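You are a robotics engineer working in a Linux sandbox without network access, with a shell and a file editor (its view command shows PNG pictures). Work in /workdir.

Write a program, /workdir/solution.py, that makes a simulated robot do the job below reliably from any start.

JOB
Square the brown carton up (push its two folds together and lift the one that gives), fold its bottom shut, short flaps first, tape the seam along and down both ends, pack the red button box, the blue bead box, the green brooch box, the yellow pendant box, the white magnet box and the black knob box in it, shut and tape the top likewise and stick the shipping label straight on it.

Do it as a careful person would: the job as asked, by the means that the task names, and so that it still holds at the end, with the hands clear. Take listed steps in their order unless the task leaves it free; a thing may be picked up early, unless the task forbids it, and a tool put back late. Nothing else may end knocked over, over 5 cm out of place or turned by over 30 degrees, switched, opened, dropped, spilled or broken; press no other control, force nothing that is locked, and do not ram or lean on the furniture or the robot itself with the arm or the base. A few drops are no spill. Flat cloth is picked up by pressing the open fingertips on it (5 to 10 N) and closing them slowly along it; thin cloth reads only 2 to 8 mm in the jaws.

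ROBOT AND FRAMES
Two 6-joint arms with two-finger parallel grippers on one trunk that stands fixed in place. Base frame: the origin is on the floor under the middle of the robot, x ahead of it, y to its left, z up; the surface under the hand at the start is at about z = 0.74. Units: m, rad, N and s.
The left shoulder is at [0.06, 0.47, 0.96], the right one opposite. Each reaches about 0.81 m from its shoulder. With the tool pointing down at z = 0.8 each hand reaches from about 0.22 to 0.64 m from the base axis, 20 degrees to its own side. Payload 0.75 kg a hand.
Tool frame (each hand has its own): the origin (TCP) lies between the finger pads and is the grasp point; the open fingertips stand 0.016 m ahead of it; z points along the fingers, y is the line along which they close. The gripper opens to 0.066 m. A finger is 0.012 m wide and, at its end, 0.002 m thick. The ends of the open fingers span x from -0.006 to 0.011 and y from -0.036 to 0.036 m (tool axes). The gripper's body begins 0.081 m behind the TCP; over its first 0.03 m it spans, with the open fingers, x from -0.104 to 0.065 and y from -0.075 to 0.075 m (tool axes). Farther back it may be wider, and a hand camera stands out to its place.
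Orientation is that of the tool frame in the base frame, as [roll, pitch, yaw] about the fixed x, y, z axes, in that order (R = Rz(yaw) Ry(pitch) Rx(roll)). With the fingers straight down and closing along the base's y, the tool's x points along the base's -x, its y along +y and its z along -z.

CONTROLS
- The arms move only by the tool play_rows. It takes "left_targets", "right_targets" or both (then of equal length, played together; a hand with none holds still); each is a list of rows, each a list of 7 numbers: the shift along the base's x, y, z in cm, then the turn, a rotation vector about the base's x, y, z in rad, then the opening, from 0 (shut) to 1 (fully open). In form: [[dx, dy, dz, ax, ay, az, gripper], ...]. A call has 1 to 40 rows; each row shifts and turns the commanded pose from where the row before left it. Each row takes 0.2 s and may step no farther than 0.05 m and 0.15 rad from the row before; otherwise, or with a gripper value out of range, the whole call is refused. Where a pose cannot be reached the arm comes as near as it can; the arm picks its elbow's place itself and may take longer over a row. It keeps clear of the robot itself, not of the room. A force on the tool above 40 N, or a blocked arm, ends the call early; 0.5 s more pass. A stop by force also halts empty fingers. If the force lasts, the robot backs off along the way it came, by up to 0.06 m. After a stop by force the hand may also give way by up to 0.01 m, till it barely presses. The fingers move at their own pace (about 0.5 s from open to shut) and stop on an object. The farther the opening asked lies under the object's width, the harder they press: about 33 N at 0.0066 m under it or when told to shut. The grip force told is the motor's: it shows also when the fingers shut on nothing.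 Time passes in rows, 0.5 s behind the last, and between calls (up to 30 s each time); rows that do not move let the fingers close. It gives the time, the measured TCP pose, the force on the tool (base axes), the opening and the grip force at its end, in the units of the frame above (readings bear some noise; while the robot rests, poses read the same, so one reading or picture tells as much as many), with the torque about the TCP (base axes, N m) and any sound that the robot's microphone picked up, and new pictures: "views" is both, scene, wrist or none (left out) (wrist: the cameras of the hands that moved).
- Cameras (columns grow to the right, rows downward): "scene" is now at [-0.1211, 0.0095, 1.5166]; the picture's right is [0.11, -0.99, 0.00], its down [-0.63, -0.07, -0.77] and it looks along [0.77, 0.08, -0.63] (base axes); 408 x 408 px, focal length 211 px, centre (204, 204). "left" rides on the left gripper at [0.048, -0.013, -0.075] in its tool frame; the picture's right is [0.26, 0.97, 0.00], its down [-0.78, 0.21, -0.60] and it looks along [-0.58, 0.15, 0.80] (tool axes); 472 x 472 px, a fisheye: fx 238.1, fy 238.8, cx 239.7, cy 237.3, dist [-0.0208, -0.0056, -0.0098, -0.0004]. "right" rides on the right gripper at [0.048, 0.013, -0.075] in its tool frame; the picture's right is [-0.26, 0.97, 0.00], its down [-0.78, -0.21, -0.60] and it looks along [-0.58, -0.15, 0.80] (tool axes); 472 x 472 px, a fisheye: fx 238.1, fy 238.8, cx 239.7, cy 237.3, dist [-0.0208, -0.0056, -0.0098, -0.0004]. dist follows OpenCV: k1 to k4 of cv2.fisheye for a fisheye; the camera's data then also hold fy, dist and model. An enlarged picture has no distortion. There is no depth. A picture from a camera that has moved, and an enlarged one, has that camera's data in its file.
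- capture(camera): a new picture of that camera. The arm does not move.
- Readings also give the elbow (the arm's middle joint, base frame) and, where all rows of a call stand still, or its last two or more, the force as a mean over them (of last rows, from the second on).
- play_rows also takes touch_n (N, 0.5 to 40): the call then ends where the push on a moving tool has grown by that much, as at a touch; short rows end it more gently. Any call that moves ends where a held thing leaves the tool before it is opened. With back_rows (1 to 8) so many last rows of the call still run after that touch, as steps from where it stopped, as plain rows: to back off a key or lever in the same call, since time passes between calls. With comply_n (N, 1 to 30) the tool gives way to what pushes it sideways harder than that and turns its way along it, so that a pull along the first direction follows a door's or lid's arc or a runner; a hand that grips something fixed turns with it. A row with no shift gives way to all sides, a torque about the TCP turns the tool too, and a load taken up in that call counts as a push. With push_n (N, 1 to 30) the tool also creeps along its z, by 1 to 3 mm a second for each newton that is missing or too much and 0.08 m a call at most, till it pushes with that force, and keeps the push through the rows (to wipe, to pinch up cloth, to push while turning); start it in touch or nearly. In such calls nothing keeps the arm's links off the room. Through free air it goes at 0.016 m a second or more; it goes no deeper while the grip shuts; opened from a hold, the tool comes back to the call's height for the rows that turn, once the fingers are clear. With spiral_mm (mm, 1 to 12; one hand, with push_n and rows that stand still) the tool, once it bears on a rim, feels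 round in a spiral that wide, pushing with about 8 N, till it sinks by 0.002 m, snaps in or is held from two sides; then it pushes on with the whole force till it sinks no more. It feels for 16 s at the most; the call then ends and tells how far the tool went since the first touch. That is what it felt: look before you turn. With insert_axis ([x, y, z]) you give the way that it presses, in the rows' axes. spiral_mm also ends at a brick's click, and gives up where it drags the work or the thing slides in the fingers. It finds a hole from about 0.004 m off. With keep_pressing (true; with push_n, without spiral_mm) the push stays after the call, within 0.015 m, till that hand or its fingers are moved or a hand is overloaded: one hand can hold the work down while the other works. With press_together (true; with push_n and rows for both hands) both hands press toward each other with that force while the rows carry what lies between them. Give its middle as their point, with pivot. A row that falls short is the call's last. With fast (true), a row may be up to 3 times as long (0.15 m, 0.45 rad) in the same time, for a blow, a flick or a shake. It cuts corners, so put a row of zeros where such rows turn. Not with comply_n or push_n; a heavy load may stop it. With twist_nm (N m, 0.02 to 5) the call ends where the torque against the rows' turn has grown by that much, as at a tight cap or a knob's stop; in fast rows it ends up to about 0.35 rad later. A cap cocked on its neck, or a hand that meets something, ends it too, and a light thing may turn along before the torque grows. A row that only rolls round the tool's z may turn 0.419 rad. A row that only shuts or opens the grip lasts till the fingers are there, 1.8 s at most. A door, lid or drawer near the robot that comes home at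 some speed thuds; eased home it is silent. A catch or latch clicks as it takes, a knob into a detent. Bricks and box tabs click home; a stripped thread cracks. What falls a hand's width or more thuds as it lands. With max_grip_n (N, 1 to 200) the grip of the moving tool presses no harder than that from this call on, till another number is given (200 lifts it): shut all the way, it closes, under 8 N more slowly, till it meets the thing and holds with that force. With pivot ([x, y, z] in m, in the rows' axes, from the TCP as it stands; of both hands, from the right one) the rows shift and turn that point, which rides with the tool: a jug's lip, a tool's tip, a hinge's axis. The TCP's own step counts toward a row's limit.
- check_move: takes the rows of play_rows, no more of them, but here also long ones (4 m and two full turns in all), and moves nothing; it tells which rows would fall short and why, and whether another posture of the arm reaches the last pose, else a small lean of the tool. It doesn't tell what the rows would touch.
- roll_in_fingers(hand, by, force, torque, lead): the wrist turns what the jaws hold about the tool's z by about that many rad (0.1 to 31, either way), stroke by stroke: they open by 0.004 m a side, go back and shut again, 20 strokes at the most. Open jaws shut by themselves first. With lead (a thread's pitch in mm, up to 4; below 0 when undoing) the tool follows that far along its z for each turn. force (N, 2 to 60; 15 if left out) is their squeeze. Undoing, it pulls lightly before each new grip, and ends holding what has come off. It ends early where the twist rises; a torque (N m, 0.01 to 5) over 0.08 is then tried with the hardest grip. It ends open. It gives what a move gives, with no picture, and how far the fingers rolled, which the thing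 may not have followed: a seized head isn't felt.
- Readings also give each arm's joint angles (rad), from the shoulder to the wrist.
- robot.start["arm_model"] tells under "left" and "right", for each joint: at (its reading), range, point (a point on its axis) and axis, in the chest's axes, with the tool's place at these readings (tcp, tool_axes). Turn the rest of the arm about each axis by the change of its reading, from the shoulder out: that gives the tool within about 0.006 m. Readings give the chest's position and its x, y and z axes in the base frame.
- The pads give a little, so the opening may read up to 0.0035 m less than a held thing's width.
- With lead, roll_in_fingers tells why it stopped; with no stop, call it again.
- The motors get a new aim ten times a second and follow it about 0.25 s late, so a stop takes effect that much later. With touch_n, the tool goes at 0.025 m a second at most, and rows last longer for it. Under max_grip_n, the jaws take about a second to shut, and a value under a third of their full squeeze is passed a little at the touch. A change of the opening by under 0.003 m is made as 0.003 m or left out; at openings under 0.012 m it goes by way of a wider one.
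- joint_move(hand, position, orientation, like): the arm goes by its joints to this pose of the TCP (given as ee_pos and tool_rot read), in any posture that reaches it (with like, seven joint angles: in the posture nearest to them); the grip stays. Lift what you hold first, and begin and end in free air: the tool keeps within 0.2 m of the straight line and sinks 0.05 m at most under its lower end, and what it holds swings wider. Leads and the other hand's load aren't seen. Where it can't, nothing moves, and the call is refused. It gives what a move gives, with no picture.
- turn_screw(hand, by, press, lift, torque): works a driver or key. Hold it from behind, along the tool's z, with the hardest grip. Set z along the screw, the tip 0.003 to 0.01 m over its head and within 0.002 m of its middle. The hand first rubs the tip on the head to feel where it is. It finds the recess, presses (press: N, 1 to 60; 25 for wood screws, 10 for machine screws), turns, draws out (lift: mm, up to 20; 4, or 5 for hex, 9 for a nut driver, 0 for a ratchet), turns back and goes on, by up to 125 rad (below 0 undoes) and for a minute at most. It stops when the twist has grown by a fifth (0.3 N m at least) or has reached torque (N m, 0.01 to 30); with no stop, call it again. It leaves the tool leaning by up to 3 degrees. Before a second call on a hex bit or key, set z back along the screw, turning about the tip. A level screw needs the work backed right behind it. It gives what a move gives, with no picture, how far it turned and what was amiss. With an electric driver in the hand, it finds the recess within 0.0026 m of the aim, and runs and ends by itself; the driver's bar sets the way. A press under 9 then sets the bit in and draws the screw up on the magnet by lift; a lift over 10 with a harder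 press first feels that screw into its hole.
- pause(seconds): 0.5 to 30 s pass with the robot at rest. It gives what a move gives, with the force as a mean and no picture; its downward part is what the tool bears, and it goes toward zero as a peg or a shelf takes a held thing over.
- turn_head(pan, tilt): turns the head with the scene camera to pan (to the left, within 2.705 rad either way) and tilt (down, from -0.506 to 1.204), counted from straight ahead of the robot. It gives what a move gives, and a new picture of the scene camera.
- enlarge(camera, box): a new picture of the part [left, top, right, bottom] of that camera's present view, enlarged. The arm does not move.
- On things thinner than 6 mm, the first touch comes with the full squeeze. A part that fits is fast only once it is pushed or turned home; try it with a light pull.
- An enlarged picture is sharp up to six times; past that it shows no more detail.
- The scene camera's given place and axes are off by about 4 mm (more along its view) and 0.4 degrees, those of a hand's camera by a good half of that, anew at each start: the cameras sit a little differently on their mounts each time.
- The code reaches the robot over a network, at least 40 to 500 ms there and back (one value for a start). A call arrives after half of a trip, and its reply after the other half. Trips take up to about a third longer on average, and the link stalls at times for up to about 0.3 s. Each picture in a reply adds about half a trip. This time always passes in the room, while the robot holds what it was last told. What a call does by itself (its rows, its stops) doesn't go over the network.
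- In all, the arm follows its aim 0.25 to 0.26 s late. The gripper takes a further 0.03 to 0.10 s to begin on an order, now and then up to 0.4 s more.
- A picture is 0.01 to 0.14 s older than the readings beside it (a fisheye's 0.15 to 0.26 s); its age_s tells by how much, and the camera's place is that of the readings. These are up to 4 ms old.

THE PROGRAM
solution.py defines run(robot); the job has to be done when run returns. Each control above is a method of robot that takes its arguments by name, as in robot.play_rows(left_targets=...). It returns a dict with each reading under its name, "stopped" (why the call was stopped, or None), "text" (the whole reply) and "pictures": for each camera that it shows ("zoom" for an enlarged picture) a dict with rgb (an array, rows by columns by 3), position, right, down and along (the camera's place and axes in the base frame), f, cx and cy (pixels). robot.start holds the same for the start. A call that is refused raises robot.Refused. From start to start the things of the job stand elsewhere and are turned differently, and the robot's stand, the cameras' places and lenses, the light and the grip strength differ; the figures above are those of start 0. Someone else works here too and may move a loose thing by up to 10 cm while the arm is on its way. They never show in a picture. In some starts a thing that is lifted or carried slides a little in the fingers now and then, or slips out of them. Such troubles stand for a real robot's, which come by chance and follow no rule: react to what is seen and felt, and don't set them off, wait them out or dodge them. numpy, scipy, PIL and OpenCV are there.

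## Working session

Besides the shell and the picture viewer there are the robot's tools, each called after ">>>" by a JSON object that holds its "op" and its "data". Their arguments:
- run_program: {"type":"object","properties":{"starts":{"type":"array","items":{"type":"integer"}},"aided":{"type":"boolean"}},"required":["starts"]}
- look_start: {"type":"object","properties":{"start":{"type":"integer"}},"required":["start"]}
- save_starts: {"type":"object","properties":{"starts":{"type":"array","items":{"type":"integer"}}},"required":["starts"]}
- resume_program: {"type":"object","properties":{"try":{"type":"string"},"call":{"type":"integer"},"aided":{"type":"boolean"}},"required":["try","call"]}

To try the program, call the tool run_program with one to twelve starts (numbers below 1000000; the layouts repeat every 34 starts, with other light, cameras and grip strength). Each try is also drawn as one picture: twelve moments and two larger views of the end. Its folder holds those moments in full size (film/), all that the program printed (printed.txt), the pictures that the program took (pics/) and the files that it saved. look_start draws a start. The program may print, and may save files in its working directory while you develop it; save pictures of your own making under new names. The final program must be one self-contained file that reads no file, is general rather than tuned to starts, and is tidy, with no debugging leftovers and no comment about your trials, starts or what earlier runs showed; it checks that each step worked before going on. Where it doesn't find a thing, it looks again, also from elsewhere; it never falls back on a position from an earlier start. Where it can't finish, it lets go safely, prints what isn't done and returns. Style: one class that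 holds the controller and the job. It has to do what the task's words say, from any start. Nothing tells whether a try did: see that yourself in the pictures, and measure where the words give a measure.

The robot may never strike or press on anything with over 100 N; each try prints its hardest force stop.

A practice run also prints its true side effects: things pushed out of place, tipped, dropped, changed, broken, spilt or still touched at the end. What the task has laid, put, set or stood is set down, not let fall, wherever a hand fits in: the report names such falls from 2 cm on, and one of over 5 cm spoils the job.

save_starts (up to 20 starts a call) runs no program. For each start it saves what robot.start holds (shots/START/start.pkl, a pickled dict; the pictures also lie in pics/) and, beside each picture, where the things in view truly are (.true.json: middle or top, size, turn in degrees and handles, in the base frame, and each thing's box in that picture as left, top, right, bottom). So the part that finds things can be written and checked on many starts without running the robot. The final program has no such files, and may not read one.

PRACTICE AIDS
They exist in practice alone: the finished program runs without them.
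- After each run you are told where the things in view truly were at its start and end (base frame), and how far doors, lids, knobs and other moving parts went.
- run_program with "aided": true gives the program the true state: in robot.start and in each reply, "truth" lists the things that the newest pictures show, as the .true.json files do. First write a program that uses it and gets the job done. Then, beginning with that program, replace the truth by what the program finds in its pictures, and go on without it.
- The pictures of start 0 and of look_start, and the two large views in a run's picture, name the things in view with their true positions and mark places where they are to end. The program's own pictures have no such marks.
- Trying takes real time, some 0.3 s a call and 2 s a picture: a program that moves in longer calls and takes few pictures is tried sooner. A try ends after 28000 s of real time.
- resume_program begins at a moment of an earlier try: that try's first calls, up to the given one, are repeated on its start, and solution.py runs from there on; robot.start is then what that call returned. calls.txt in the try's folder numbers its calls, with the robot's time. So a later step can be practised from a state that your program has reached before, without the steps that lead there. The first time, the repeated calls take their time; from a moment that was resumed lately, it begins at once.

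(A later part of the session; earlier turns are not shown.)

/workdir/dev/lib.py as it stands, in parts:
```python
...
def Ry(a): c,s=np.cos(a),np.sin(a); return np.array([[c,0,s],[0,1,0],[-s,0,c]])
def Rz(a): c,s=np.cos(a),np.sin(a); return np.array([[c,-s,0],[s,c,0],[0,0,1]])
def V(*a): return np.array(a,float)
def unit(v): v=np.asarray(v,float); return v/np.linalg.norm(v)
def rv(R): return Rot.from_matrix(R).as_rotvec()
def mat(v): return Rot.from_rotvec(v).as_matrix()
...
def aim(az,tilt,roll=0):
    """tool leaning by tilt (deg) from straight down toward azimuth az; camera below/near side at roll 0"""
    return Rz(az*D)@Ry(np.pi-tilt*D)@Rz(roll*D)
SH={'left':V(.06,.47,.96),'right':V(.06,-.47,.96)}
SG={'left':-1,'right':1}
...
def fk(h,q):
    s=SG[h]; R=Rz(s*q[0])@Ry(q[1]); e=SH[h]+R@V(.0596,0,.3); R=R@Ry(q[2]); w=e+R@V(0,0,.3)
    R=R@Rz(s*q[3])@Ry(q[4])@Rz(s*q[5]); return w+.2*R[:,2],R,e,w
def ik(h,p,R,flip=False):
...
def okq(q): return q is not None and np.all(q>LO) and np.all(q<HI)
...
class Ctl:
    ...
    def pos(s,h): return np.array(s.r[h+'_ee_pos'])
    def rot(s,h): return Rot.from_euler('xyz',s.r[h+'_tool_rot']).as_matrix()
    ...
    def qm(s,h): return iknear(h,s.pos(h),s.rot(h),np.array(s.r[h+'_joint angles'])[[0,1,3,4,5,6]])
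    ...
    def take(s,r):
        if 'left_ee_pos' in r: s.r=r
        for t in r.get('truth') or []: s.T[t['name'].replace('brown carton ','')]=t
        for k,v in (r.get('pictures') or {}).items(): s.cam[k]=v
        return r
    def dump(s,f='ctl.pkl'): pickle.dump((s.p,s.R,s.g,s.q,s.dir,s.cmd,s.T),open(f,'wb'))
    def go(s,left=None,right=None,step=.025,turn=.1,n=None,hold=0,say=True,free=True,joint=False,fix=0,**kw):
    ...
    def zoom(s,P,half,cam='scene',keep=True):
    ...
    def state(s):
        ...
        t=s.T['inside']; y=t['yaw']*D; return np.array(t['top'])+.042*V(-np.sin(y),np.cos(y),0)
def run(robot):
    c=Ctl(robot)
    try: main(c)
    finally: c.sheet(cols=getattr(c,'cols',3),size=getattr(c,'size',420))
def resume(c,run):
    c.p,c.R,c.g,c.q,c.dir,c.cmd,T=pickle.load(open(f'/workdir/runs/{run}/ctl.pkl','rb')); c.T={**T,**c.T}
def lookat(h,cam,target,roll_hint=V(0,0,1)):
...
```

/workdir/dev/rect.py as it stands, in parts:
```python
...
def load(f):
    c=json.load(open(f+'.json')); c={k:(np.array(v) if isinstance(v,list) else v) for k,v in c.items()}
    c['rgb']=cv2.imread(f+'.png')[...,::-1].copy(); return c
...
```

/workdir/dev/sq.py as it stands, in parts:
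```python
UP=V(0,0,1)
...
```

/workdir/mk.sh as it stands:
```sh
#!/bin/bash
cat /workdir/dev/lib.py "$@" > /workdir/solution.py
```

```bash
cd /workdir
python3 - <<'E'
s=open('/workdir/dev/lib.py').read()
s=s.replace("""def run(robot):
    c=Ctl(robot)
    try: main(c)
    finally: c.sheet""","""def run(robot):
    import faulthandler,sys
    faulthandler.dump_traceback_later(globals().get('LIMIT',600),exit=True,file=open('hang.txt','w'))
    c=Ctl(robot)
    try: main(c)
    finally: faulthandler.cancel_dump_traceback_later(); c.sheet""")
open('/workdir/dev/lib.py','w').write(s)
E
cat > dev/mkposes.py <<'E'
import sys; sys.path.insert(0,'/workdir/dev')
from lib import *
rng=np.random.default_rng(1); h='left'; q0=ik(h,V(.38,.25,.98),aim(0,0)); L=[]
pts=np.array([[0,0,.04],[-.118,0,-.1],[.065,0,-.08],[0,.08,-.09],[0,-.08,-.09],[0,0,-.2]])
for flip,n in((False,42),(True,20)):
    k=0
    for it in range(20000):
        p=rng.uniform([.3,0,.86],[.52,.35,1.08]); a=(rng.uniform(-140,40),rng.uniform(0,90),rng.uniform(-70,70)); R=aim(*a); q=ik(h,p,R,flip)
        if not okq(q) or np.any(np.abs(q[[3,5]])>2.8) or q[2]<.6 or q[4]>2 or q[4]<-1.65: continue
        if k and np.abs(q-q0).max()>1.6: continue
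        F=[fk(h,q0+(q-q0)*t) for t in np.linspace(0,1,15)]
        P=np.array([f[0]+pts@f[1].T for f in F])
        if P[...,2].min()<.82 or P[...,0].max()>.6 or P[...,0].min()<.2: continue
        k+=1; q0=q; L.append([round(float(x),3) for x in (*p,*a,flip)])
        if k==n: break
print('POSES=',L)
E
python3 dev/mkposes.py > dev/poses.py; cat > dev/cal.py <<'E'
def main(c):
    h='left'
    c.go(right=(V(.25,-.4,1.05),aim(20,20),1),joint=True,say=False)
    c.state(); t=min((t for n,t in c.T.items() if n.endswith('box')),key=lambda t:np.hypot(t['centre'][0],t['centre'][1]-.3)); name=t['name']
    B=np.array(t['centre']); az=(t['yaw']+45)%90-45; R=aim(az,0)
    c.go(left=(B+.06*UP,R,1),joint=True,fix=1,say=False,views='wrist'); B=np.array(c.T[name]['centre'])
    c.go(left=(B+.05*UP,R,1),fix=1,say=False); c.go(left=(B+.006*UP,R,1),fix=1,step=.01); c.go(left=(None,None,0),hold=4,free=False,max_grip_n=15)
    if c.r['left_grip_width']<.04: return
    c.go(left=(V(.38,.25,.98),aim(0,0),0),say=False)
    out=[]
    for x in POSES:
        r=c.go(left=(V(*x[:3]),aim(*x[3:6]),0),joint='flip' if x[6] else True,step=.04,turn=.13,hold=2,say=False,views='wrist')
        t=[x for x in r.get('truth') or [] if x['name']==name]
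        if r['stopped']: print('stop',r['stopped'])
        if t: out.append(dict(q=c.qm(h),qr=r[h+'_joint angles'],p=c.pos(h),R=c.rot(h),t=t[0],dir=c.dir[h].copy(),F=c.F(h),w=r['left_grip_width']))
        pickle.dump(out,open('cal.pkl','wb'))
    print(len(out))
E
./mk.sh dev/sq.py dev/fold.py dev/poses.py dev/cal.py; sed -i "s/if c.r\['left_grip_width'\]<.04: return/if c.r['left_grip_width']<.04 and not MOCK: return/" dev/cal.py; ./mk.sh dev/sq.py dev/fold.py dev/poses.py dev/cal.py; timeout 60 python3 dev/mock.py 4 2>&1 | tail -1; grep -n "while" solution.py
```

```text
mock ok 188 s 70 calls
147:        while len(a)%cols: a.append(a[0]*0)
```

>>> {"op": "run_program", "data": {"starts": [4,16,10], "aided": true}}

```text
start 4: the program ran to its end; ended at 193 s after 71 calls; force stops 0; side effects: bead box is still touched; picture: runs/038_start4/film.png
truly, at the start (base frame, m): red button box middle [0.395, 0.397, 0.769], turned -87.0 degrees; brown carton inside top [0.423, 0.1, 0.818], turned -90.0 degrees; blue bead box middle [0.395, 0.303, 0.769], turned -94.0 degrees; green brooch box middle [0.485, 0.397, 0.769], turned -89.0 degrees; yellow pendant box middle [0.485, 0.303, 0.769], turned -87.0 degrees; white magnet box middle [0.575, 0.397, 0.769], turned -94.0 degrees; black knob box middle [0.575, 0.303, 0.769], turned -89.0 degrees; shipping label middle [0.5, -0.407, 0.827], turned -90.0 degrees; brown carton back bottom flap middle [0.379, -0.05, 0.751], turned to 0.0 degrees (shut 90.0, open 0.0); brown carton front bottom flap middle [0.379, 0.1, 0.742], turned to 0.0 degrees (shut 90.0, open 0.0); brown carton left bottom flap middle [0.383, 0.13, 0.748], turned to 0.0 degrees (shut 90.0, open 0.0); brown carton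 back wall middle [0.466, -0.05, 0.751], turned to 178.0 degrees (shut 90.0, open 0.0); brown carton left wall middle [0.465, 0.13, 0.748], turned to 2.0 degrees (shut 90.0, open 0.0); brown carton back top flap middle [0.552, -0.05, 0.751], turned to 0.0 degrees (shut 90.0, open 0.0); brown carton front top flap middle [0.552, 0.1, 0.742], turned to 0.0 degrees (shut 90.0, open 0.0); brown carton left top flap middle [0.548, 0.13, 0.748], turned to 0.0 degrees (shut 90.0, open 0.0)
truly, at the end (base frame, m): red button box middle [0.395, 0.397, 0.769], turned -87.0 degrees; brown carton inside top [0.423, 0.1, 0.818], turned -90.0 degrees; blue bead box middle [0.53, 0.078, 0.937], turned 173.0 degrees; green brooch box middle [0.485, 0.397, 0.769], turned -89.0 degrees; yellow pendant box middle [0.485, 0.303, 0.769], turned -87.0 degrees; white magnet box middle [0.575, 0.397, 0.769], turned -94.0 degrees; black knob box middle [0.575, 0.303, 0.769], turned -89.0 degrees; shipping label middle [0.5, -0.407, 0.827], turned -90.0 degrees; brown carton left top flap middle [0.548, 0.13, 0.748], turned to 0.0 degrees (shut 90.0, open 0.0); brown carton front top flap middle [0.552, 0.1, 0.742], turned to 0.0 degrees (shut 90.0, open 0.0); brown carton left wall middle [0.465, 0.13, 0.748], turned to 2.0 degrees (shut 90.0, open 0.0); brown carton back top flap middle [0.552, -0.05, 0.751], turned to 0.0 degrees (shut 90.0, open 0.0); brown carton back wall middle [0.466, -0.05, 0.751], turned to 178.0 degrees (shut 90.0, open 0.0); brown carton left bottom flap middle [0.383, 0.13, 0.748], turned to 0.0 degrees (shut 90.0, open 0.0); brown carton front bottom flap middle [0.379, 0.1, 0.742], turned to 0.0 degrees (shut 90.0, open 0.0); carton leaflet middle [0.765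, 0.025, 0.873], turned -90.0 degrees
truly, parts that move: brown carton back bottom flap turns from 90 (shut) to 0 (open) degrees: 0 at the start, 0 to 0 on the way, 0 at the end; brown carton front bottom flap turns from 90 (shut) to 0 (open) degrees: 0 at the start, 0 to 0 on the way, 0 at the end; brown carton left bottom flap turns from 90 (shut) to 0 (open) degrees: 0 at the start, 0 to 0 on the way, 0 at the end; brown carton back wall turns from 90 (shut) to 0 (open) degrees: 178 at the start, 178 to 178 on the way, 178 at the end; brown carton left wall turns from 90 (shut) to 0 (open) degrees: 2 at the start, 2 to 2 on the way, 2 at the end; brown carton back top flap turns from 90 (shut) to 0 (open) degrees: 0 at the start, 0 to 0 on the way, 0 at the end; brown carton front top flap turns from 90 (shut) to 0 (open) degrees: 0 at the start, 0 to 0 on the way, 0 at the end; brown carton left top flap turns from 90 (shut) to 0 (open) degrees: 0 at the start, 0 to 0 on the way, 0 at the end
    fbf=0 in[0.423, 0.1, 0.818] -90.0 lbf=0 ltf=0 lw=2
t12 l[396 302 776] e[ 1 -1  1] r0.3 F[1 0 3]
t14 l[395 302 774] e[ 0 -1 -1] r0.2 F[ 3 -2  5] w51.1/14
62

start 16: the program ran to its end; ended at 208 s after 70 calls; force stops 0; side effects: bead box is still touched; picture: runs/038_start16/film.png
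truly, at the start (base frame, m): brown carton middle [0.428, 0.102, 0.742], turned -81.0 degrees; red button box middle [0.384, 0.389, 0.769], turned -85.0 degrees; brown carton inside top [0.386, 0.096, 0.818], turned -81.0 degrees; blue bead box middle [0.387, 0.295, 0.769], turned -92.0 degrees; green brooch box middle [0.474, 0.392, 0.769], turned -87.0 degrees; yellow pendant box middle [0.477, 0.298, 0.769], turned -85.0 degrees; white magnet box middle [0.564, 0.396, 0.769], turned -92.0 degrees; black knob box middle [0.567, 0.302, 0.769], turned -87.0 degrees; shipping label middle [0.477, -0.406, 0.827], turned -88.0 degrees; brown carton front bottom flap middle [0.342, 0.089, 0.742], turned to 0.0 degrees (shut 90.0, open 0.0); brown carton back bottom flap middle [0.366, -0.059, 0.751], turned to 0.0 degrees (shut 90.0, open 0.0); brown carton left bottom flap middle [0.341, 0.119, 0.748], turned to 0.0 degrees (shut 90.0, open 0.0); order board middle [0.475, 0.345, 0.746], turned -88.0 degrees; brown carton left wall middle [0.423, 0.132, 0.748], turned to 2.0 degrees (shut 90.0, open 0.0); brown carton back wall middle [0.451, -0.046, 0.751], turned to 178.0 degrees (shut 90.0, open 0.0); brown carton left top flap middle [0.504, 0.145, 0.748], turned to 0.0 degrees (shut 90.0, open 0.0)
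truly, at the end (base frame, m): brown carton middle [0.428, 0.102, 0.742], turned -81.0 degrees; red button box middle [0.384, 0.389, 0.769], turned -85.0 degrees; brown carton inside top [0.386, 0.096, 0.818], turned -81.0 degrees; blue bead box middle [0.52, 0.07, 0.917], turned 169.0 degrees; green brooch box middle [0.474, 0.392, 0.769], turned -87.0 degrees; yellow pendant box middle [0.477, 0.298, 0.769], turned -85.0 degrees; white magnet box middle [0.564, 0.396, 0.769], turned -92.0 degrees; black knob box middle [0.567, 0.302, 0.769], turned -87.0 degrees; shipping label middle [0.477, -0.406, 0.827], turned -88.0 degrees; brown carton front top flap middle [0.513, 0.116, 0.742], turned to 0.0 degrees (shut 90.0, open 0.0); brown carton left top flap middle [0.504, 0.145, 0.748], turned to 0.0 degrees (shut 90.0, open 0.0); brown carton left wall middle [0.423, 0.132, 0.748], turned to 2.0 degrees (shut 90.0, open 0.0); brown carton back top flap middle [0.536, -0.032, 0.751], turned to 0.0 degrees (shut 90.0, open 0.0); brown carton back wall middle [0.451, -0.046, 0.751], turned to 178.0 degrees (shut 90.0, open 0.0); brown carton left bottom flap middle [0.341, 0.119, 0.748], turned to 0.0 degrees (shut 90.0, open 0.0); brown carton front bottom flap middle [0.342, 0.089, 0.742], turned to 0.0 degrees (shut 90.0, open 0.0)
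truly, parts that move: brown carton front bottom flap turns from 90 (shut) to 0 (open) degrees: 0 at the start, 0 to 0 on the way, 0 at the end; brown carton back bottom flap turns from 90 (shut) to 0 (open) degrees: 0 at the start, 0 to 0 on the way, 0 at the end; brown carton left bottom flap turns from 90 (shut) to 0 (open) degrees: 0 at the start, 0 to 0 on the way, 0 at the end; brown carton left wall turns from 90 (shut) to 0 (open) degrees: 2 at the start, 2 to 2 on the way, 2 at the end; brown carton back wall turns from 90 (shut) to 0 (open) degrees: 178 at the start, 178 to 178 on the way, 178 at the end; brown carton left top flap turns from 90 (shut) to 0 (open) degrees: 0 at the start, 0 to 0 on the way, 0 at the end; brown carton front top flap turns from 90 (shut) to 0 (open) degrees: 0 at the start, 0 to 0 on the way, 0 at the end; brown carton back top flap turns from 90 (shut) to 0 (open) degrees: 0 at the start, 0 to 0 on the way, 0 at the end
    C[0.428, 0.102, 0.742] yaw-81.0 tilt0 fbf=0 ftf=0 in[0.386, 0.096, 0.818] -81.0 lbf=0 ltf=0 lw=2
t12 l[386 296 775] e[-1  1  0] r0.3 F[ 1 -2  2]
t14 l[387 294 775] e[ 0 -1  0] r0.5 F[-7  4  3] w50.6/16
62

start 10: the program ran to its end; ended at 192 s after 70 calls; force stops 0; side effects: bead box is still touched; picture: runs/038_start10/film.png
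truly, at the start (base frame, m): red button box middle [0.337, 0.368, 0.769], turned -85.0 degrees; brown carton inside top [0.392, 0.075, 0.818], turned -94.0 degrees; blue bead box middle [0.34, 0.274, 0.769], turned -92.0 degrees; green brooch box middle [0.427, 0.371, 0.769], turned -87.0 degrees; yellow pendant box middle [0.43, 0.277, 0.769], turned -85.0 degrees; white magnet box middle [0.517, 0.374, 0.769], turned -92.0 degrees; black knob box middle [0.52, 0.28, 0.769], turned -87.0 degrees; shipping label middle [0.449, -0.414, 0.827], turned -88.0 degrees; brown carton back bottom flap middle [0.338, -0.071, 0.751], turned to 0.0 degrees (shut 90.0, open 0.0); brown carton front bottom flap middle [0.348, 0.078, 0.742], turned to 0.0 degrees (shut 90.0, open 0.0); brown carton back wall middle [0.424, -0.077, 0.751], turned to 178.0 degrees (shut 90.0, open 0.0); brown carton left bottom flap middle [0.354, 0.108, 0.748], turned to 0.0 degrees (shut 90.0, open 0.0); brown carton left wall middle [0.436, 0.102, 0.748], turned to 2.0 degrees (shut 90.0, open 0.0); brown carton back top flap middle [0.51, -0.083, 0.751], turned to 0.0 degrees (shut 90.0, open 0.0); brown carton front top flap middle [0.52, 0.066, 0.742], turned to 0.0 degrees (shut 90.0, open 0.0); brown carton left top flap middle [0.518, 0.097, 0.748], turned to 0.0 degrees (shut 90.0, open 0.0)
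truly, at the end (base frame, m): red button box middle [0.337, 0.368, 0.769], turned -85.0 degrees; brown carton inside top [0.392, 0.075, 0.818], turned -94.0 degrees; blue bead box middle [0.524, 0.068, 0.93], turned 171.0 degrees; green brooch box middle [0.427, 0.371, 0.769], turned -87.0 degrees; yellow pendant box middle [0.43, 0.277, 0.769], turned -85.0 degrees; white magnet box middle [0.517, 0.374, 0.769], turned -92.0 degrees; black knob box middle [0.52, 0.28, 0.769], turned -87.0 degrees; shipping label middle [0.449, -0.414, 0.827], turned -88.0 degrees; brown carton left top flap middle [0.518, 0.097, 0.748], turned to 0.0 degrees (shut 90.0, open 0.0); brown carton front top flap middle [0.52, 0.066, 0.742], turned to 0.0 degrees (shut 90.0, open 0.0); brown carton left wall middle [0.436, 0.102, 0.748], turned to 2.0 degrees (shut 90.0, open 0.0); carton leaflet middle [0.724, 0.055, 0.873], turned -100.0 degrees; brown carton back top flap middle [0.51, -0.083, 0.751], turned to 0.0 degrees (shut 90.0, open 0.0); brown carton left bottom flap middle [0.354, 0.108, 0.748], turned to 0.0 degrees (shut 90.0, open 0.0); brown carton front bottom flap middle [0.348, 0.078, 0.742], turned to 0.0 degrees (shut 90.0, open 0.0); brown carton back wall middle [0.424, -0.077, 0.751], turned to 178.0 degrees (shut 90.0, open 0.0)
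truly, parts that move: brown carton back bottom flap turns from 90 (shut) to 0 (open) degrees: 0 at the start, 0 to 0 on the way, 0 at the end; brown carton front bottom flap turns from 90 (shut) to 0 (open) degrees: 0 at the start, 0 to 0 on the way, 0 at the end; brown carton back wall turns from 90 (shut) to 0 (open) degrees: 178 at the start, 178 to 178 on the way, 178 at the end; brown carton left bottom flap turns from 90 (shut) to 0 (open) degrees: 0 at the start, 0 to 0 on the way, 0 at the end; brown carton left wall turns from 90 (shut) to 0 (open) degrees: 2 at the start, 2 to 2 on the way, 2 at the end; brown carton back top flap turns from 90 (shut) to 0 (open) degrees: 0 at the start, 0 to 0 on the way, 0 at the end; brown carton front top flap turns from 90 (shut) to 0 (open) degrees: 0 at the start, 0 to 0 on the way, 0 at the end; brown carton left top flap turns from 90 (shut) to 0 (open) degrees: 0 at the start, 0 to 0 on the way, 0 at the end
    fbf=0 in[0.392, 0.075, 0.818] -94.0 lbf=0 lw=2
t12 l[338 275 775] e[-2  1  0] r0.4 F[ 3 -1  3]
t13 l[338 274 773] e[-2  0 -2] r0.5 F[-5  4  1] w50.6/16
62
```

```bash
cd /workdir && cat > dev/fitcal.py <<'E'
import sys; sys.path.insert(0,'/workdir/dev')
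from lib import *
from scipy.optimize import least_squares
def chain(h,q):
    s=SG[h]; Z=V(0,0,1);Y=V(0,1,0); ax=[];pt=[]
    R=Rz(s*q[0]); ax.append(s*Z);pt.append(SH[h]); ax.append(R@Y);pt.append(SH[h])
    R=R@Ry(q[1]); e=SH[h]+R@V(.0596,0,.3); ax.append(R@Y);pt.append(e); m1=SH[h]+R@V(.02,0,.22)
    R=R@Ry(q[2]); w=e+R@V(0,0,.3); ax.append(s*R@Z);pt.append(e); m2=e+R@V(0,0,.11); m3=e+R@V(0,0,.25)
    R=R@Rz(s*q[3]); ax.append(R@Y);pt.append(w); R=R@Ry(q[4]); ax.append(s*R@Z);pt.append(w); R=R@Rz(s*q[5])
    return ax,pt,[(m1,.8,1),(m2,.45,2),(m3,.4,3),(w+R@V(-.01,0,.075),.7,5)]
def grav(h,q):
    ax,pt,ms=chain(h,q)
    return np.array([sum(ax[j]@np.cross(p-pt[j],V(0,0,-9.81*m)) for p,m,k in ms if k>=j) for j in range(6)])
if __name__=='__main__':
  for run in sys.argv[1:]:
    d=pickle.load(open(f'runs/{run}/cal.pkl','rb')); h='left'
    Q=np.array([x['q'] for x in d]); P=np.array([x['t']['centre'] for x in d]); G=np.array([grav(h,q) for q in Q]); Dr=np.array([x['dir'] for x in d])
    def res(x,mode):
        o=[]
        for q,p,g,dr in zip(Q,P,G,Dr):
            dq=x[3:9].copy()
            if 'c' in mode: dq+=x[9:15]*g
            if 'b' in mode: dq+=x[15:21]*np.tanh(g/.05)
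            if 'd' in mode: dq+=x[21:27]*dr
            a,R=fk(h,q+dq)[:2]; o.append(a+R@x[:3]-p+(x[27:30] if 's' in mode else 0))
        return np.r_[np.ravel(o),x[3:]*.01]
    print(run,'raw err rms',np.sqrt(np.mean([(x['p']+x['R']@V(0,0,.006)-x['t']['centre'])**2 for x in d],0))*1000, 'w',d[0]['w'],d[-1]['w'])
    for mode in('','c','b','cb','cbd','cbds'):
        r=least_squares(res,np.zeros(30),args=(mode,)); e=r.fun[:3*len(d)]
        print(f' {mode:5} rms {np.sqrt(np.mean(e**2))*1000:.1f} t',r.x[:3]*1000,'\n       off',np.round(r.x[3:9]/D,2),*[f'{k} {np.round(r.x[i:i+6]/D,2)}' for k,i in(('c',9),('b',15),('d',21)) if k in mode],r.x[27:]*1000 if 's' in mode else '')
E
timeout 500 python3 dev/fitcal.py 038_start4 038_start16 038_start10
```

```text
038_start4 raw err rms [10.3128  9.8499  7.0449] w 0.0503 0.0503
       rms 1.7 t [ 1.4869  0.2232 13.3446] 
       off [-1.63 -0.12 -0.01  2.89  1.14  0.  ] 
 c     rms 1.6 t [ 1.8644  0.3263 12.7798] 
       off [-1.62  0.16 -0.41  2.89  1.09  0.  ] c [-0.   -0.03  0.12 -0.94 -0.24 -0.24] 
 b     rms 1.6 t [ 2.0718  0.3648 13.217 ] 
       off [-1.62 -0.05 -0.    2.9   1.07 -0.  ] b [-0.   -0.05 -0.   -0.29  0.   -6.9 ] 
 cb    rms 1.6 t [ 2.0427  0.3581 12.716 ] 
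       off [-1.62  0.1  -0.18  2.9   1.09  0.  ] c [-0.   -0.03  0.1  -0.36 -0.73 -0.32] b [-0.    0.1  -0.18 -0.24  0.1  -5.15] 
 cbd   rms 1.6 t [ 1.9891  0.4188 12.7141] 
       off [-1.62  0.11 -0.23  2.9   1.1   0.  ] c [ 0.   -0.04  0.13 -0.2  -0.74 -0.3 ] b [-0.    0.11 -0.23 -0.26  0.1  -4.72] d [-0.04  0.03  0.03  0.03 -0.03  2.86] 
 cbds  rms 1.3 t [ 2.1885  0.1251 12.7065] 
       off [-0.88 -0.04  0.1   3.04  1.07  0.  ] c [ 0.   -0.03  0.07  0.05  0.08 -0.01] b [ 0.   -0.04  0.1  -0.08 -0.08  0.34] d [-0.01  0.04  0.04  0.04  0.01  1.02] [6.3561 3.6021 1.1426]
038_start16 raw err rms [ 5.8945  5.7372 10.888 ] w 0.0506 0.0504
       rms 4.2 t [ 6.2536  0.9104 13.6576] 
       off [ 0.51  0.45 -0.66 -1.77  0.97  0.  ] 
 c     rms 4.1 t [ 5.8895  0.9918 15.2227] 
       off [ 0.52 -0.64 -0.22 -1.76  0.92  0.  ] c [-0.    0.13 -0.1   1.11  1.2  -0.85] 
 b     rms 4.2 t [ 6.0952  0.8905 13.7487] 
       off [ 0.51  0.22 -0.33 -1.77  0.98  0.  ] b [-0.    0.22 -0.33  0.08  0.03 -0.04] 
 cb    rms 4.1 t [ 6.2233  1.1126 15.4265] 
       off [ 0.53 -0.36 -0.11 -1.78  0.89  0.  ] c [ 0.    0.13 -0.09  0.8   1.77 -0.43] b [ 0.   -0.36 -0.11  0.03 -0.19 -4.75] 
 cbd   rms 4.0 t [ 5.9138  1.4358 15.3467] 
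       off [ 0.54 -0.42 -0.15 -1.75  0.87  0.  ] c [ 0.    0.15 -0.07  1.14  2.04 -0.3 ] b [ 0.   -0.42 -0.15  0.07 -0.16 -2.75] d [-0.12 -0.05  0.06 -0.01  0.07  5.52] 
 cbds  rms 3.9 t [ 5.7489  1.4498 15.3011] 
       off [ 0.37 -0.21  0.02 -1.8   0.93 -0.  ] c [-0.    0.1   0.02  2.99  2.76 -0.63] b [ 0.   -0.21  0.02 -0.06 -0.18 -6.58] d [-0.08 -0.02  0.04  0.03  0.12  3.24] [ 1.6324 -3.8624  5.394 ]
038_start10 raw err rms [8.9169 6.9488 9.6127] w 0.0506 0.0506
       rms 3.4 t [ 0.5337  0.7216 16.6051] 
       off [-0.61  0.33 -0.35  1.    1.05 -0.  ] 
 c     rms 3.3 t [ 0.4966  0.9831 17.838 ] 
       off [-0.6  -0.77 -0.3   0.99  0.97 -0.  ] c [-0.    0.14  0.02  0.41  0.76 -1.11] 
 b     rms 3.4 t [ 0.6977  1.2257 16.6602] 
       off [-0.57  0.16 -0.17  0.96  0.99 -0.  ] b [ -0.     0.16  -0.17  -0.05   0.01 -21.88] 
 cb    rms 3.3 t [ 0.6122  1.5249 18.0203] 
       off [-0.55 -0.43 -0.14  0.93  0.9   0.  ] c [ 0.    0.14  0.02 -0.2   1.13 -1.49] b [ -0.    -0.43  -0.14   0.18  -0.09 -24.68] 
 cbd   rms 3.2 t [ 0.4916  1.6648 18.0397] 
       off [-0.55 -0.44 -0.2   0.94  0.89 -0.  ] c [-0.    0.15  0.05 -0.05  1.28 -1.39] b [  0.    -0.44  -0.2    0.19  -0.05 -22.96] d [-0.07  0.01  0.07 -0.02  0.06  3.05] 
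 cbds  rms 3.2 t [ 0.2438  1.4042 18.3196] 
       off [-0.44 -0.16 -0.09  0.98  0.92 -0.  ] c [ 0.    0.1   0.11  1.34  2.08 -1.11] b [  0.    -0.16  -0.09   0.18  -0.08 -18.22] d [-0.05  0.03  0.06 -0.01  0.11  3.11] [ 2.4296 -0.7074  5.2961]
```

```bash
cd /workdir && cat > /tmp/r.py <<'E'
import sys; sys.path.insert(0,'/workdir/dev')
from lib import *
from fitcal import grav
from scipy.optimize import least_squares
for run in ('038_start4','038_start16','038_start10'):
    d=pickle.load(open(f'runs/{run}/cal.pkl','rb')); h='left'
    Q=np.array([x['q'] for x in d]); P=np.array([x['t']['centre'] for x in d]); n=len(d)
    def res(x):
        o=[]; T=x[9:].reshape(n,3)
        for q,p,t in zip(Q,P,T):
            a,R=fk(h,q+x[:6])[:2]; o.append(a+R@t-p+x[6:9])
        dT=np.diff(T,axis=0)
        return np.r_[np.ravel(o)/.001,x[:6]/.05,x[6:9]/.01,np.ravel(dT/np.sqrt(.0002*np.sqrt(dT**2+.0001**2)))]
    x=np.zeros(9+3*n); x[11::3]=.012
    r=least_squares(res,x,max_nfev=25); T=r.x[9:].reshape(n,3)
    print(run,'rms',np.sqrt(np.mean(r.fun[:3*n]**2)),np.round(r.x[:6]/D,2),np.round(r.x[6:9]*1000,1)); print(np.round(T[::5].T*1000,1))
    q=ik(h,V(*{'038_start4':(.395,.302,.774),'038_start16':(.387,.294,.775),'038_start10':(.338,.274,.773)}[run]),aim(-3,0)); print(' pickup err',(fk(h,q+r.x[:6])[0]+r.x[6:9]-fk(h,q)[0])*1000)
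    print(' qr-q',np.round(np.mean([np.array(x['qr'])[[0,1,3,4,5,6]]-x['q'] for x in d],0)/D,2),np.round(np.std([np.array(x['qr'])[[0,1,3,4,5,6]]-x['q'] for x in d],0)/D,2))
E
timeout 500 python3 /tmp/r.py
```

```text
038_start4 rms 0.5695745673753945 [-0.95 -0.47  0.48  3.23  1.12  0.01] [ 6.5  3.4 -0.1]
[[ 0.4  1.6  1.7  1.6  1.7  1.7  1.7  1.8  2.   2.2  2.2  4.7  4.8]
 [-0.1 -0.1 -0.1 -0.1 -0.1 -0.1 -0.  -0.2 -0.3 -0.3 -0.2 -0.2 -0.2]
 [ 8.6 12.4 12.4 12.5 12.6 12.6 12.6 12.6 12.7 12.8 13.  16.2 16.3]]
 pickup err [0.8116 4.8833 1.5753]
 qr-q [-0.    0.03 -0.02  0.05  0.   -0.1 ] [0.05 0.05 0.07 0.35 0.07 0.35]
038_start16 rms 0.4261909835966161 [ 0.15 -0.07 -0.12 -0.56  0.65 -0.46] [ 1.7 -0.6 -0.7]
[[ 0.7  0.7  0.9  3.1  4.6  4.7  7.4  9.4  9.9 11.  11.1 11.2 11.2]
 [ 0.1  0.1  0.   0.   0.1  0.1  0.1  0.1  0.1  0.2  0.2  0.1  0.1]
 [ 5.8  5.8  5.7  6.3  8.9  9.2 15.5 17.5 21.  21.2 21.4 21.4 21.4]]
 pickup err [0.8723 0.1385 0.2176]
 qr-q [-0.01  0.03 -0.02  0.06  0.01 -0.11] [0.05 0.05 0.08 0.39 0.08 0.39]
038_start10 rms 0.362090720939632 [-0.61  0.13  0.03  1.95  0.74 -0.2 ] [2.8 1.9 1.2]
[[-2.3 -2.2 -2.  -1.9 -1.8  0.3  1.7  1.9  3.8  4.   4.   4.1  4.1]
 [-0.3 -0.2 -0.2 -0.1 -0.1 -0.1 -0.1 -0.   0.   0.   0.1  0.1  0.1]
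 [ 6.4  9.1 11.7 11.9 12.1 16.  19.6 20.3 22.5 22.7 22.9 22.9 23. ]]
 pickup err [0.0293 3.339  0.4127]
 qr-q [ 0.    0.04 -0.03  0.06  0.01 -0.1 ] [0.05 0.04 0.07 0.35 0.07 0.35]
```

```bash
cd /workdir
cat > dev/selposes.py <<'E'
import sys; sys.path.insert(0,'/workdir/dev')
from lib import *
h='left'; rng=np.random.default_rng(0)
CP=V(.048,-.013,-.075); CA=unit(V(-.58,.15,.8))
def cam(q,x):
    p,R=fk(h,q+x[:6])[:2]; R2=R@mat(x[12:15]); P=p+x[6:9]+R@(CP+x[9:12]); G=mat(x[18:21]); c=V(.45,.1,.74)
    return G@(P-c)+c+x[15:18],G@R2,G@(p+x[6:9]-c)+c+x[15:18]
def jac(q):
    a=cam(q,np.zeros(21)); J=[];K=[]
    for i in range(21):
        x=np.zeros(21);x[i]=1e-5;b=cam(q,x); J.append(np.r_[(b[0]-a[0])/.0015,rv(b[1]@a[1].T)/.004]/1e-5); K.append((b[2]-a[2])/1e-5)
    return np.array(J).T,np.array(K).T
pts=np.array([[0,.04,.02],[0,-.04,.02],[-.118,0,-.1],[.065,0,-.08],[0,.08,-.09],[0,-.08,-.09],[0,0,-.2]])
C=[]
for it in range(60000):
    p=np.round(rng.uniform([.28,.14,.88],[.52,.42,1.0]),2); a=np.round(rng.uniform([-150,-30,-150],[60,60,150])/10)*10; R=aim(*a); q=ik(h,p,R)
    if not okq(q) or np.any(np.abs(q[[3,5]])>2.3) or q[2]<.6 or q[4]>2 or q[4]<.35: continue
    P=p+pts@R.T
    if P[:,2].min()<.87 or P[:,1].min()<.08 or P[:,0].min()<.22 or P[:,0].max()>.58: continue
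    c=p+R@CP; d=R@CA
    if d[2]>-.7: continue
    T=c+d*(.74-c[2])/d[2]
    if not(.38<T[0]<.56 and .02<T[1]<.36) or c[2]>1.03: continue
    C.append((p,a,q,jac(q)[0]))
print(len(C))
W=[jac(ik(h,V(*p),aim(*a)))[1] for p,a in(((.45,.2,.76),(-90,15)),((.4,.13,.96),(-90,45)),((.47,.08,.93),(-90,30)),((.45,.35,.78),(0,0)),((.4,.05,.8),(-20,10)),((.45,.05,1.1),(-60,90)))]
S=np.r_[[.015,.01,.01,.04,.02,.02],[.004,.004,.002],[.0025]*3,[.004]*3,[.006]*3,[.007]*3]
def cost(I):
    H=np.diag(1/S**2)+sum(C[i][3].T@C[i][3] for i in I); Ci=np.linalg.inv(H); return np.sqrt(np.mean([np.trace(K@Ci@K.T) for K in W]))*1000
I=list(rng.choice(len(C),8))
for rep in range(3):
    for k in range(8): I[k]=min(rng.choice(len(C),min(len(C),500),replace=False).tolist()+[I[k]],key=lambda i:cost(I[:k]+[i]+I[k+1:]))
    print(cost(I))
import itertools
q0=ik(h,V(.25,.42,1.03),aim(0,0))
I=min(itertools.permutations(I),key=lambda I:sum(np.abs(a-b).max() for a,b in zip([q0]+[C[i][2] for i in I],[C[i][2] for i in I]+[q0])))
for i in I:
    print((*map(float,C[i][0]),*map(int,C[i][1])),np.round(C[i][2],2),end=' ')
    F=[fk(h,q0+(C[i][2]-q0)*t) for t in np.linspace(0,1,15)]; P=np.array([f[0]+pts@f[1].T for f in F]); q0=C[i][2]; print(P.min((0,1)),P.max((0,1)))
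E
timeout 500 python3 dev/selposes.py
```

```text
4148
1.3651164819093875
1.3325136603197396
1.311116761814341
(0.29, 0.19, 0.91, -120, -20, -90) [ 1.05  0.23  1.83 -0.31  1.28  0.64] [0.185  0.0982 0.8775] [0.4167 0.5    1.23  ]
(0.46, 0.16, 0.91, -20, -20, -80) [0.62 0.9  0.68 0.1  1.9  1.69] [0.22   0.054  0.8775] [0.5537 0.2509 1.108 ]
(0.49, 0.33, 0.91, -90, 50, 140) [-0.03  0.44  1.72  0.95  1.22  1.78] [0.4142 0.0941 0.8716] [0.5883 0.4832 1.0979]
(0.37, 0.36, 0.96, -40, 60, 140) [-0.01 -0.34  2.65  1.71  0.6   1.7 ] [0.2203 0.2819 0.8774] [0.5513 0.4832 1.0724]
(0.3, 0.18, 0.92, -80, 40, -100) [ 0.64 -0.06  2.32  0.98  0.56  0.22] [0.2203 0.1388 0.8794] [0.4006 0.4736 1.0732]
(0.44, 0.25, 0.92, -150, 50, -100) [ 0.27  0.74  1.14  0.61  1.89 -0.6 ] [0.2295 0.1145 0.877 ] [0.5759 0.3325 1.0819]
(0.49, 0.22, 0.91, 50, 60, -140) [ 0.88  0.68  1.39 -1.03  1.46 -1.75] [0.3472 0.0873 0.8262] [0.5759 0.3325 1.0486]
(0.46, 0.17, 0.92, 10, 60, -130) [ 0.96  0.4   1.87 -1.38  0.93 -1.93] [0.2894 0.0873 0.8777] [0.5163 0.2628 1.02  ]
```

```bash
cd /workdir && cat > dev/e20.py <<'E'
VIEWS=[(0.29,0.21,0.93,-120,-20,-90),(0.46,0.18,0.93,-20,-20,-80),(0.49,0.33,0.93,-90,50,140),(0.37,0.36,0.97,-40,60,140),(0.3,0.2,0.94,-80,40,-100),(0.44,0.25,0.95,-150,50,-100),(0.49,0.24,0.95,50,60,-140),(0.46,0.19,0.94,10,60,-130)]
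def both(x,y,z,az,lean,roll): return dict(left=(V(x,y,z),aim(az,lean,roll),1),right=(V(x,-y,z),aim(-az,lean,-roll),1))
def main(c):
    out=dict(scene=[],views=[])
    c.go(**both(.24,.5,1.05,0,0,0),joint=True,step=.04,turn=.13,say=False)
    c.take(c.robot.turn_head(pan=0,tilt=.85)); out['head']=c.cam['scene']; c.ims.append(c.cam['scene']['rgb']); out['truth']=dict(c.T)
    for y in (.42,.14,-.14,-.42):
        out['scene'].append(c.zoom(V(.46,y,.745),.2))
    out['truth']=dict(c.T)
    for x in VIEWS:
        r=c.go(**both(*x),joint=True,step=.04,turn=.13,hold=2,say=False,views='wrist')
        if r['stopped']: print(r['stopped'])
        for h in SH: out['views'].append(dict(h=h,q=c.qm(h),pic=r['pictures'][h])); c.ims.append(r['pictures'][h]['rgb'])
    c.go(**both(.24,.5,1.05,0,0,0),joint=True,step=.04,turn=.13,say=False)
    pickle.dump(out,open('cal.pkl','wb')); c.cols=7; c.size=280
E
./mk.sh dev/sq.py dev/fold.py dev/e20.py; timeout 60 python3 dev/mock.py 4 2>&1 | tail -1; python3 - <<'E'
import sys; sys.path.insert(0,'/workdir/dev')
from lib import *
exec(open('/workdir/dev/e20.py').read())
pts=np.array([[0,.04,.02],[0,-.04,.02],[-.118,0,-.1],[.065,0,-.08],[0,.08,-.09],[0,-.08,-.09],[0,0,-.2]])
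h='left'; L=[(.24,.5,1.05,0,0,0)]+VIEWS+[(.24,.5,1.05,0,0,0)]
Q=[ik(h,*both(*x)[h][:2]) for x in L]
for a,b in zip(Q,Q[1:]):
    P=np.array([f[0]+pts@f[1].T for f in [fk(h,a+(b-a)*t) for t in np.linspace(0,1,15)]]); print(P.min((0,1)),P.max((0,1)))
E
```

```text
mock ok 40 s 16 calls
[0.175  0.1182 0.8975] [0.4351 0.58   1.25  ]
[0.22   0.0753 0.8975] [0.5537 0.2709 1.1295]
[0.4142 0.1141 0.8909] [0.5836 0.4832 1.1179]
[0.2203 0.2822 0.8974] [0.5513 0.4832 1.0865]
[0.2203 0.1588 0.8994] [0.4006 0.4736 1.0932]
[0.2295 0.1329 0.8994] [0.5759 0.3325 1.109 ]
[0.3472 0.1073 0.8585] [0.5759 0.3325 1.0786]
[0.2894 0.1073 0.9035] [0.5163 0.2828 1.05  ]
[0.175  0.1205 0.9035] [0.4945 0.58   1.25  ]
```

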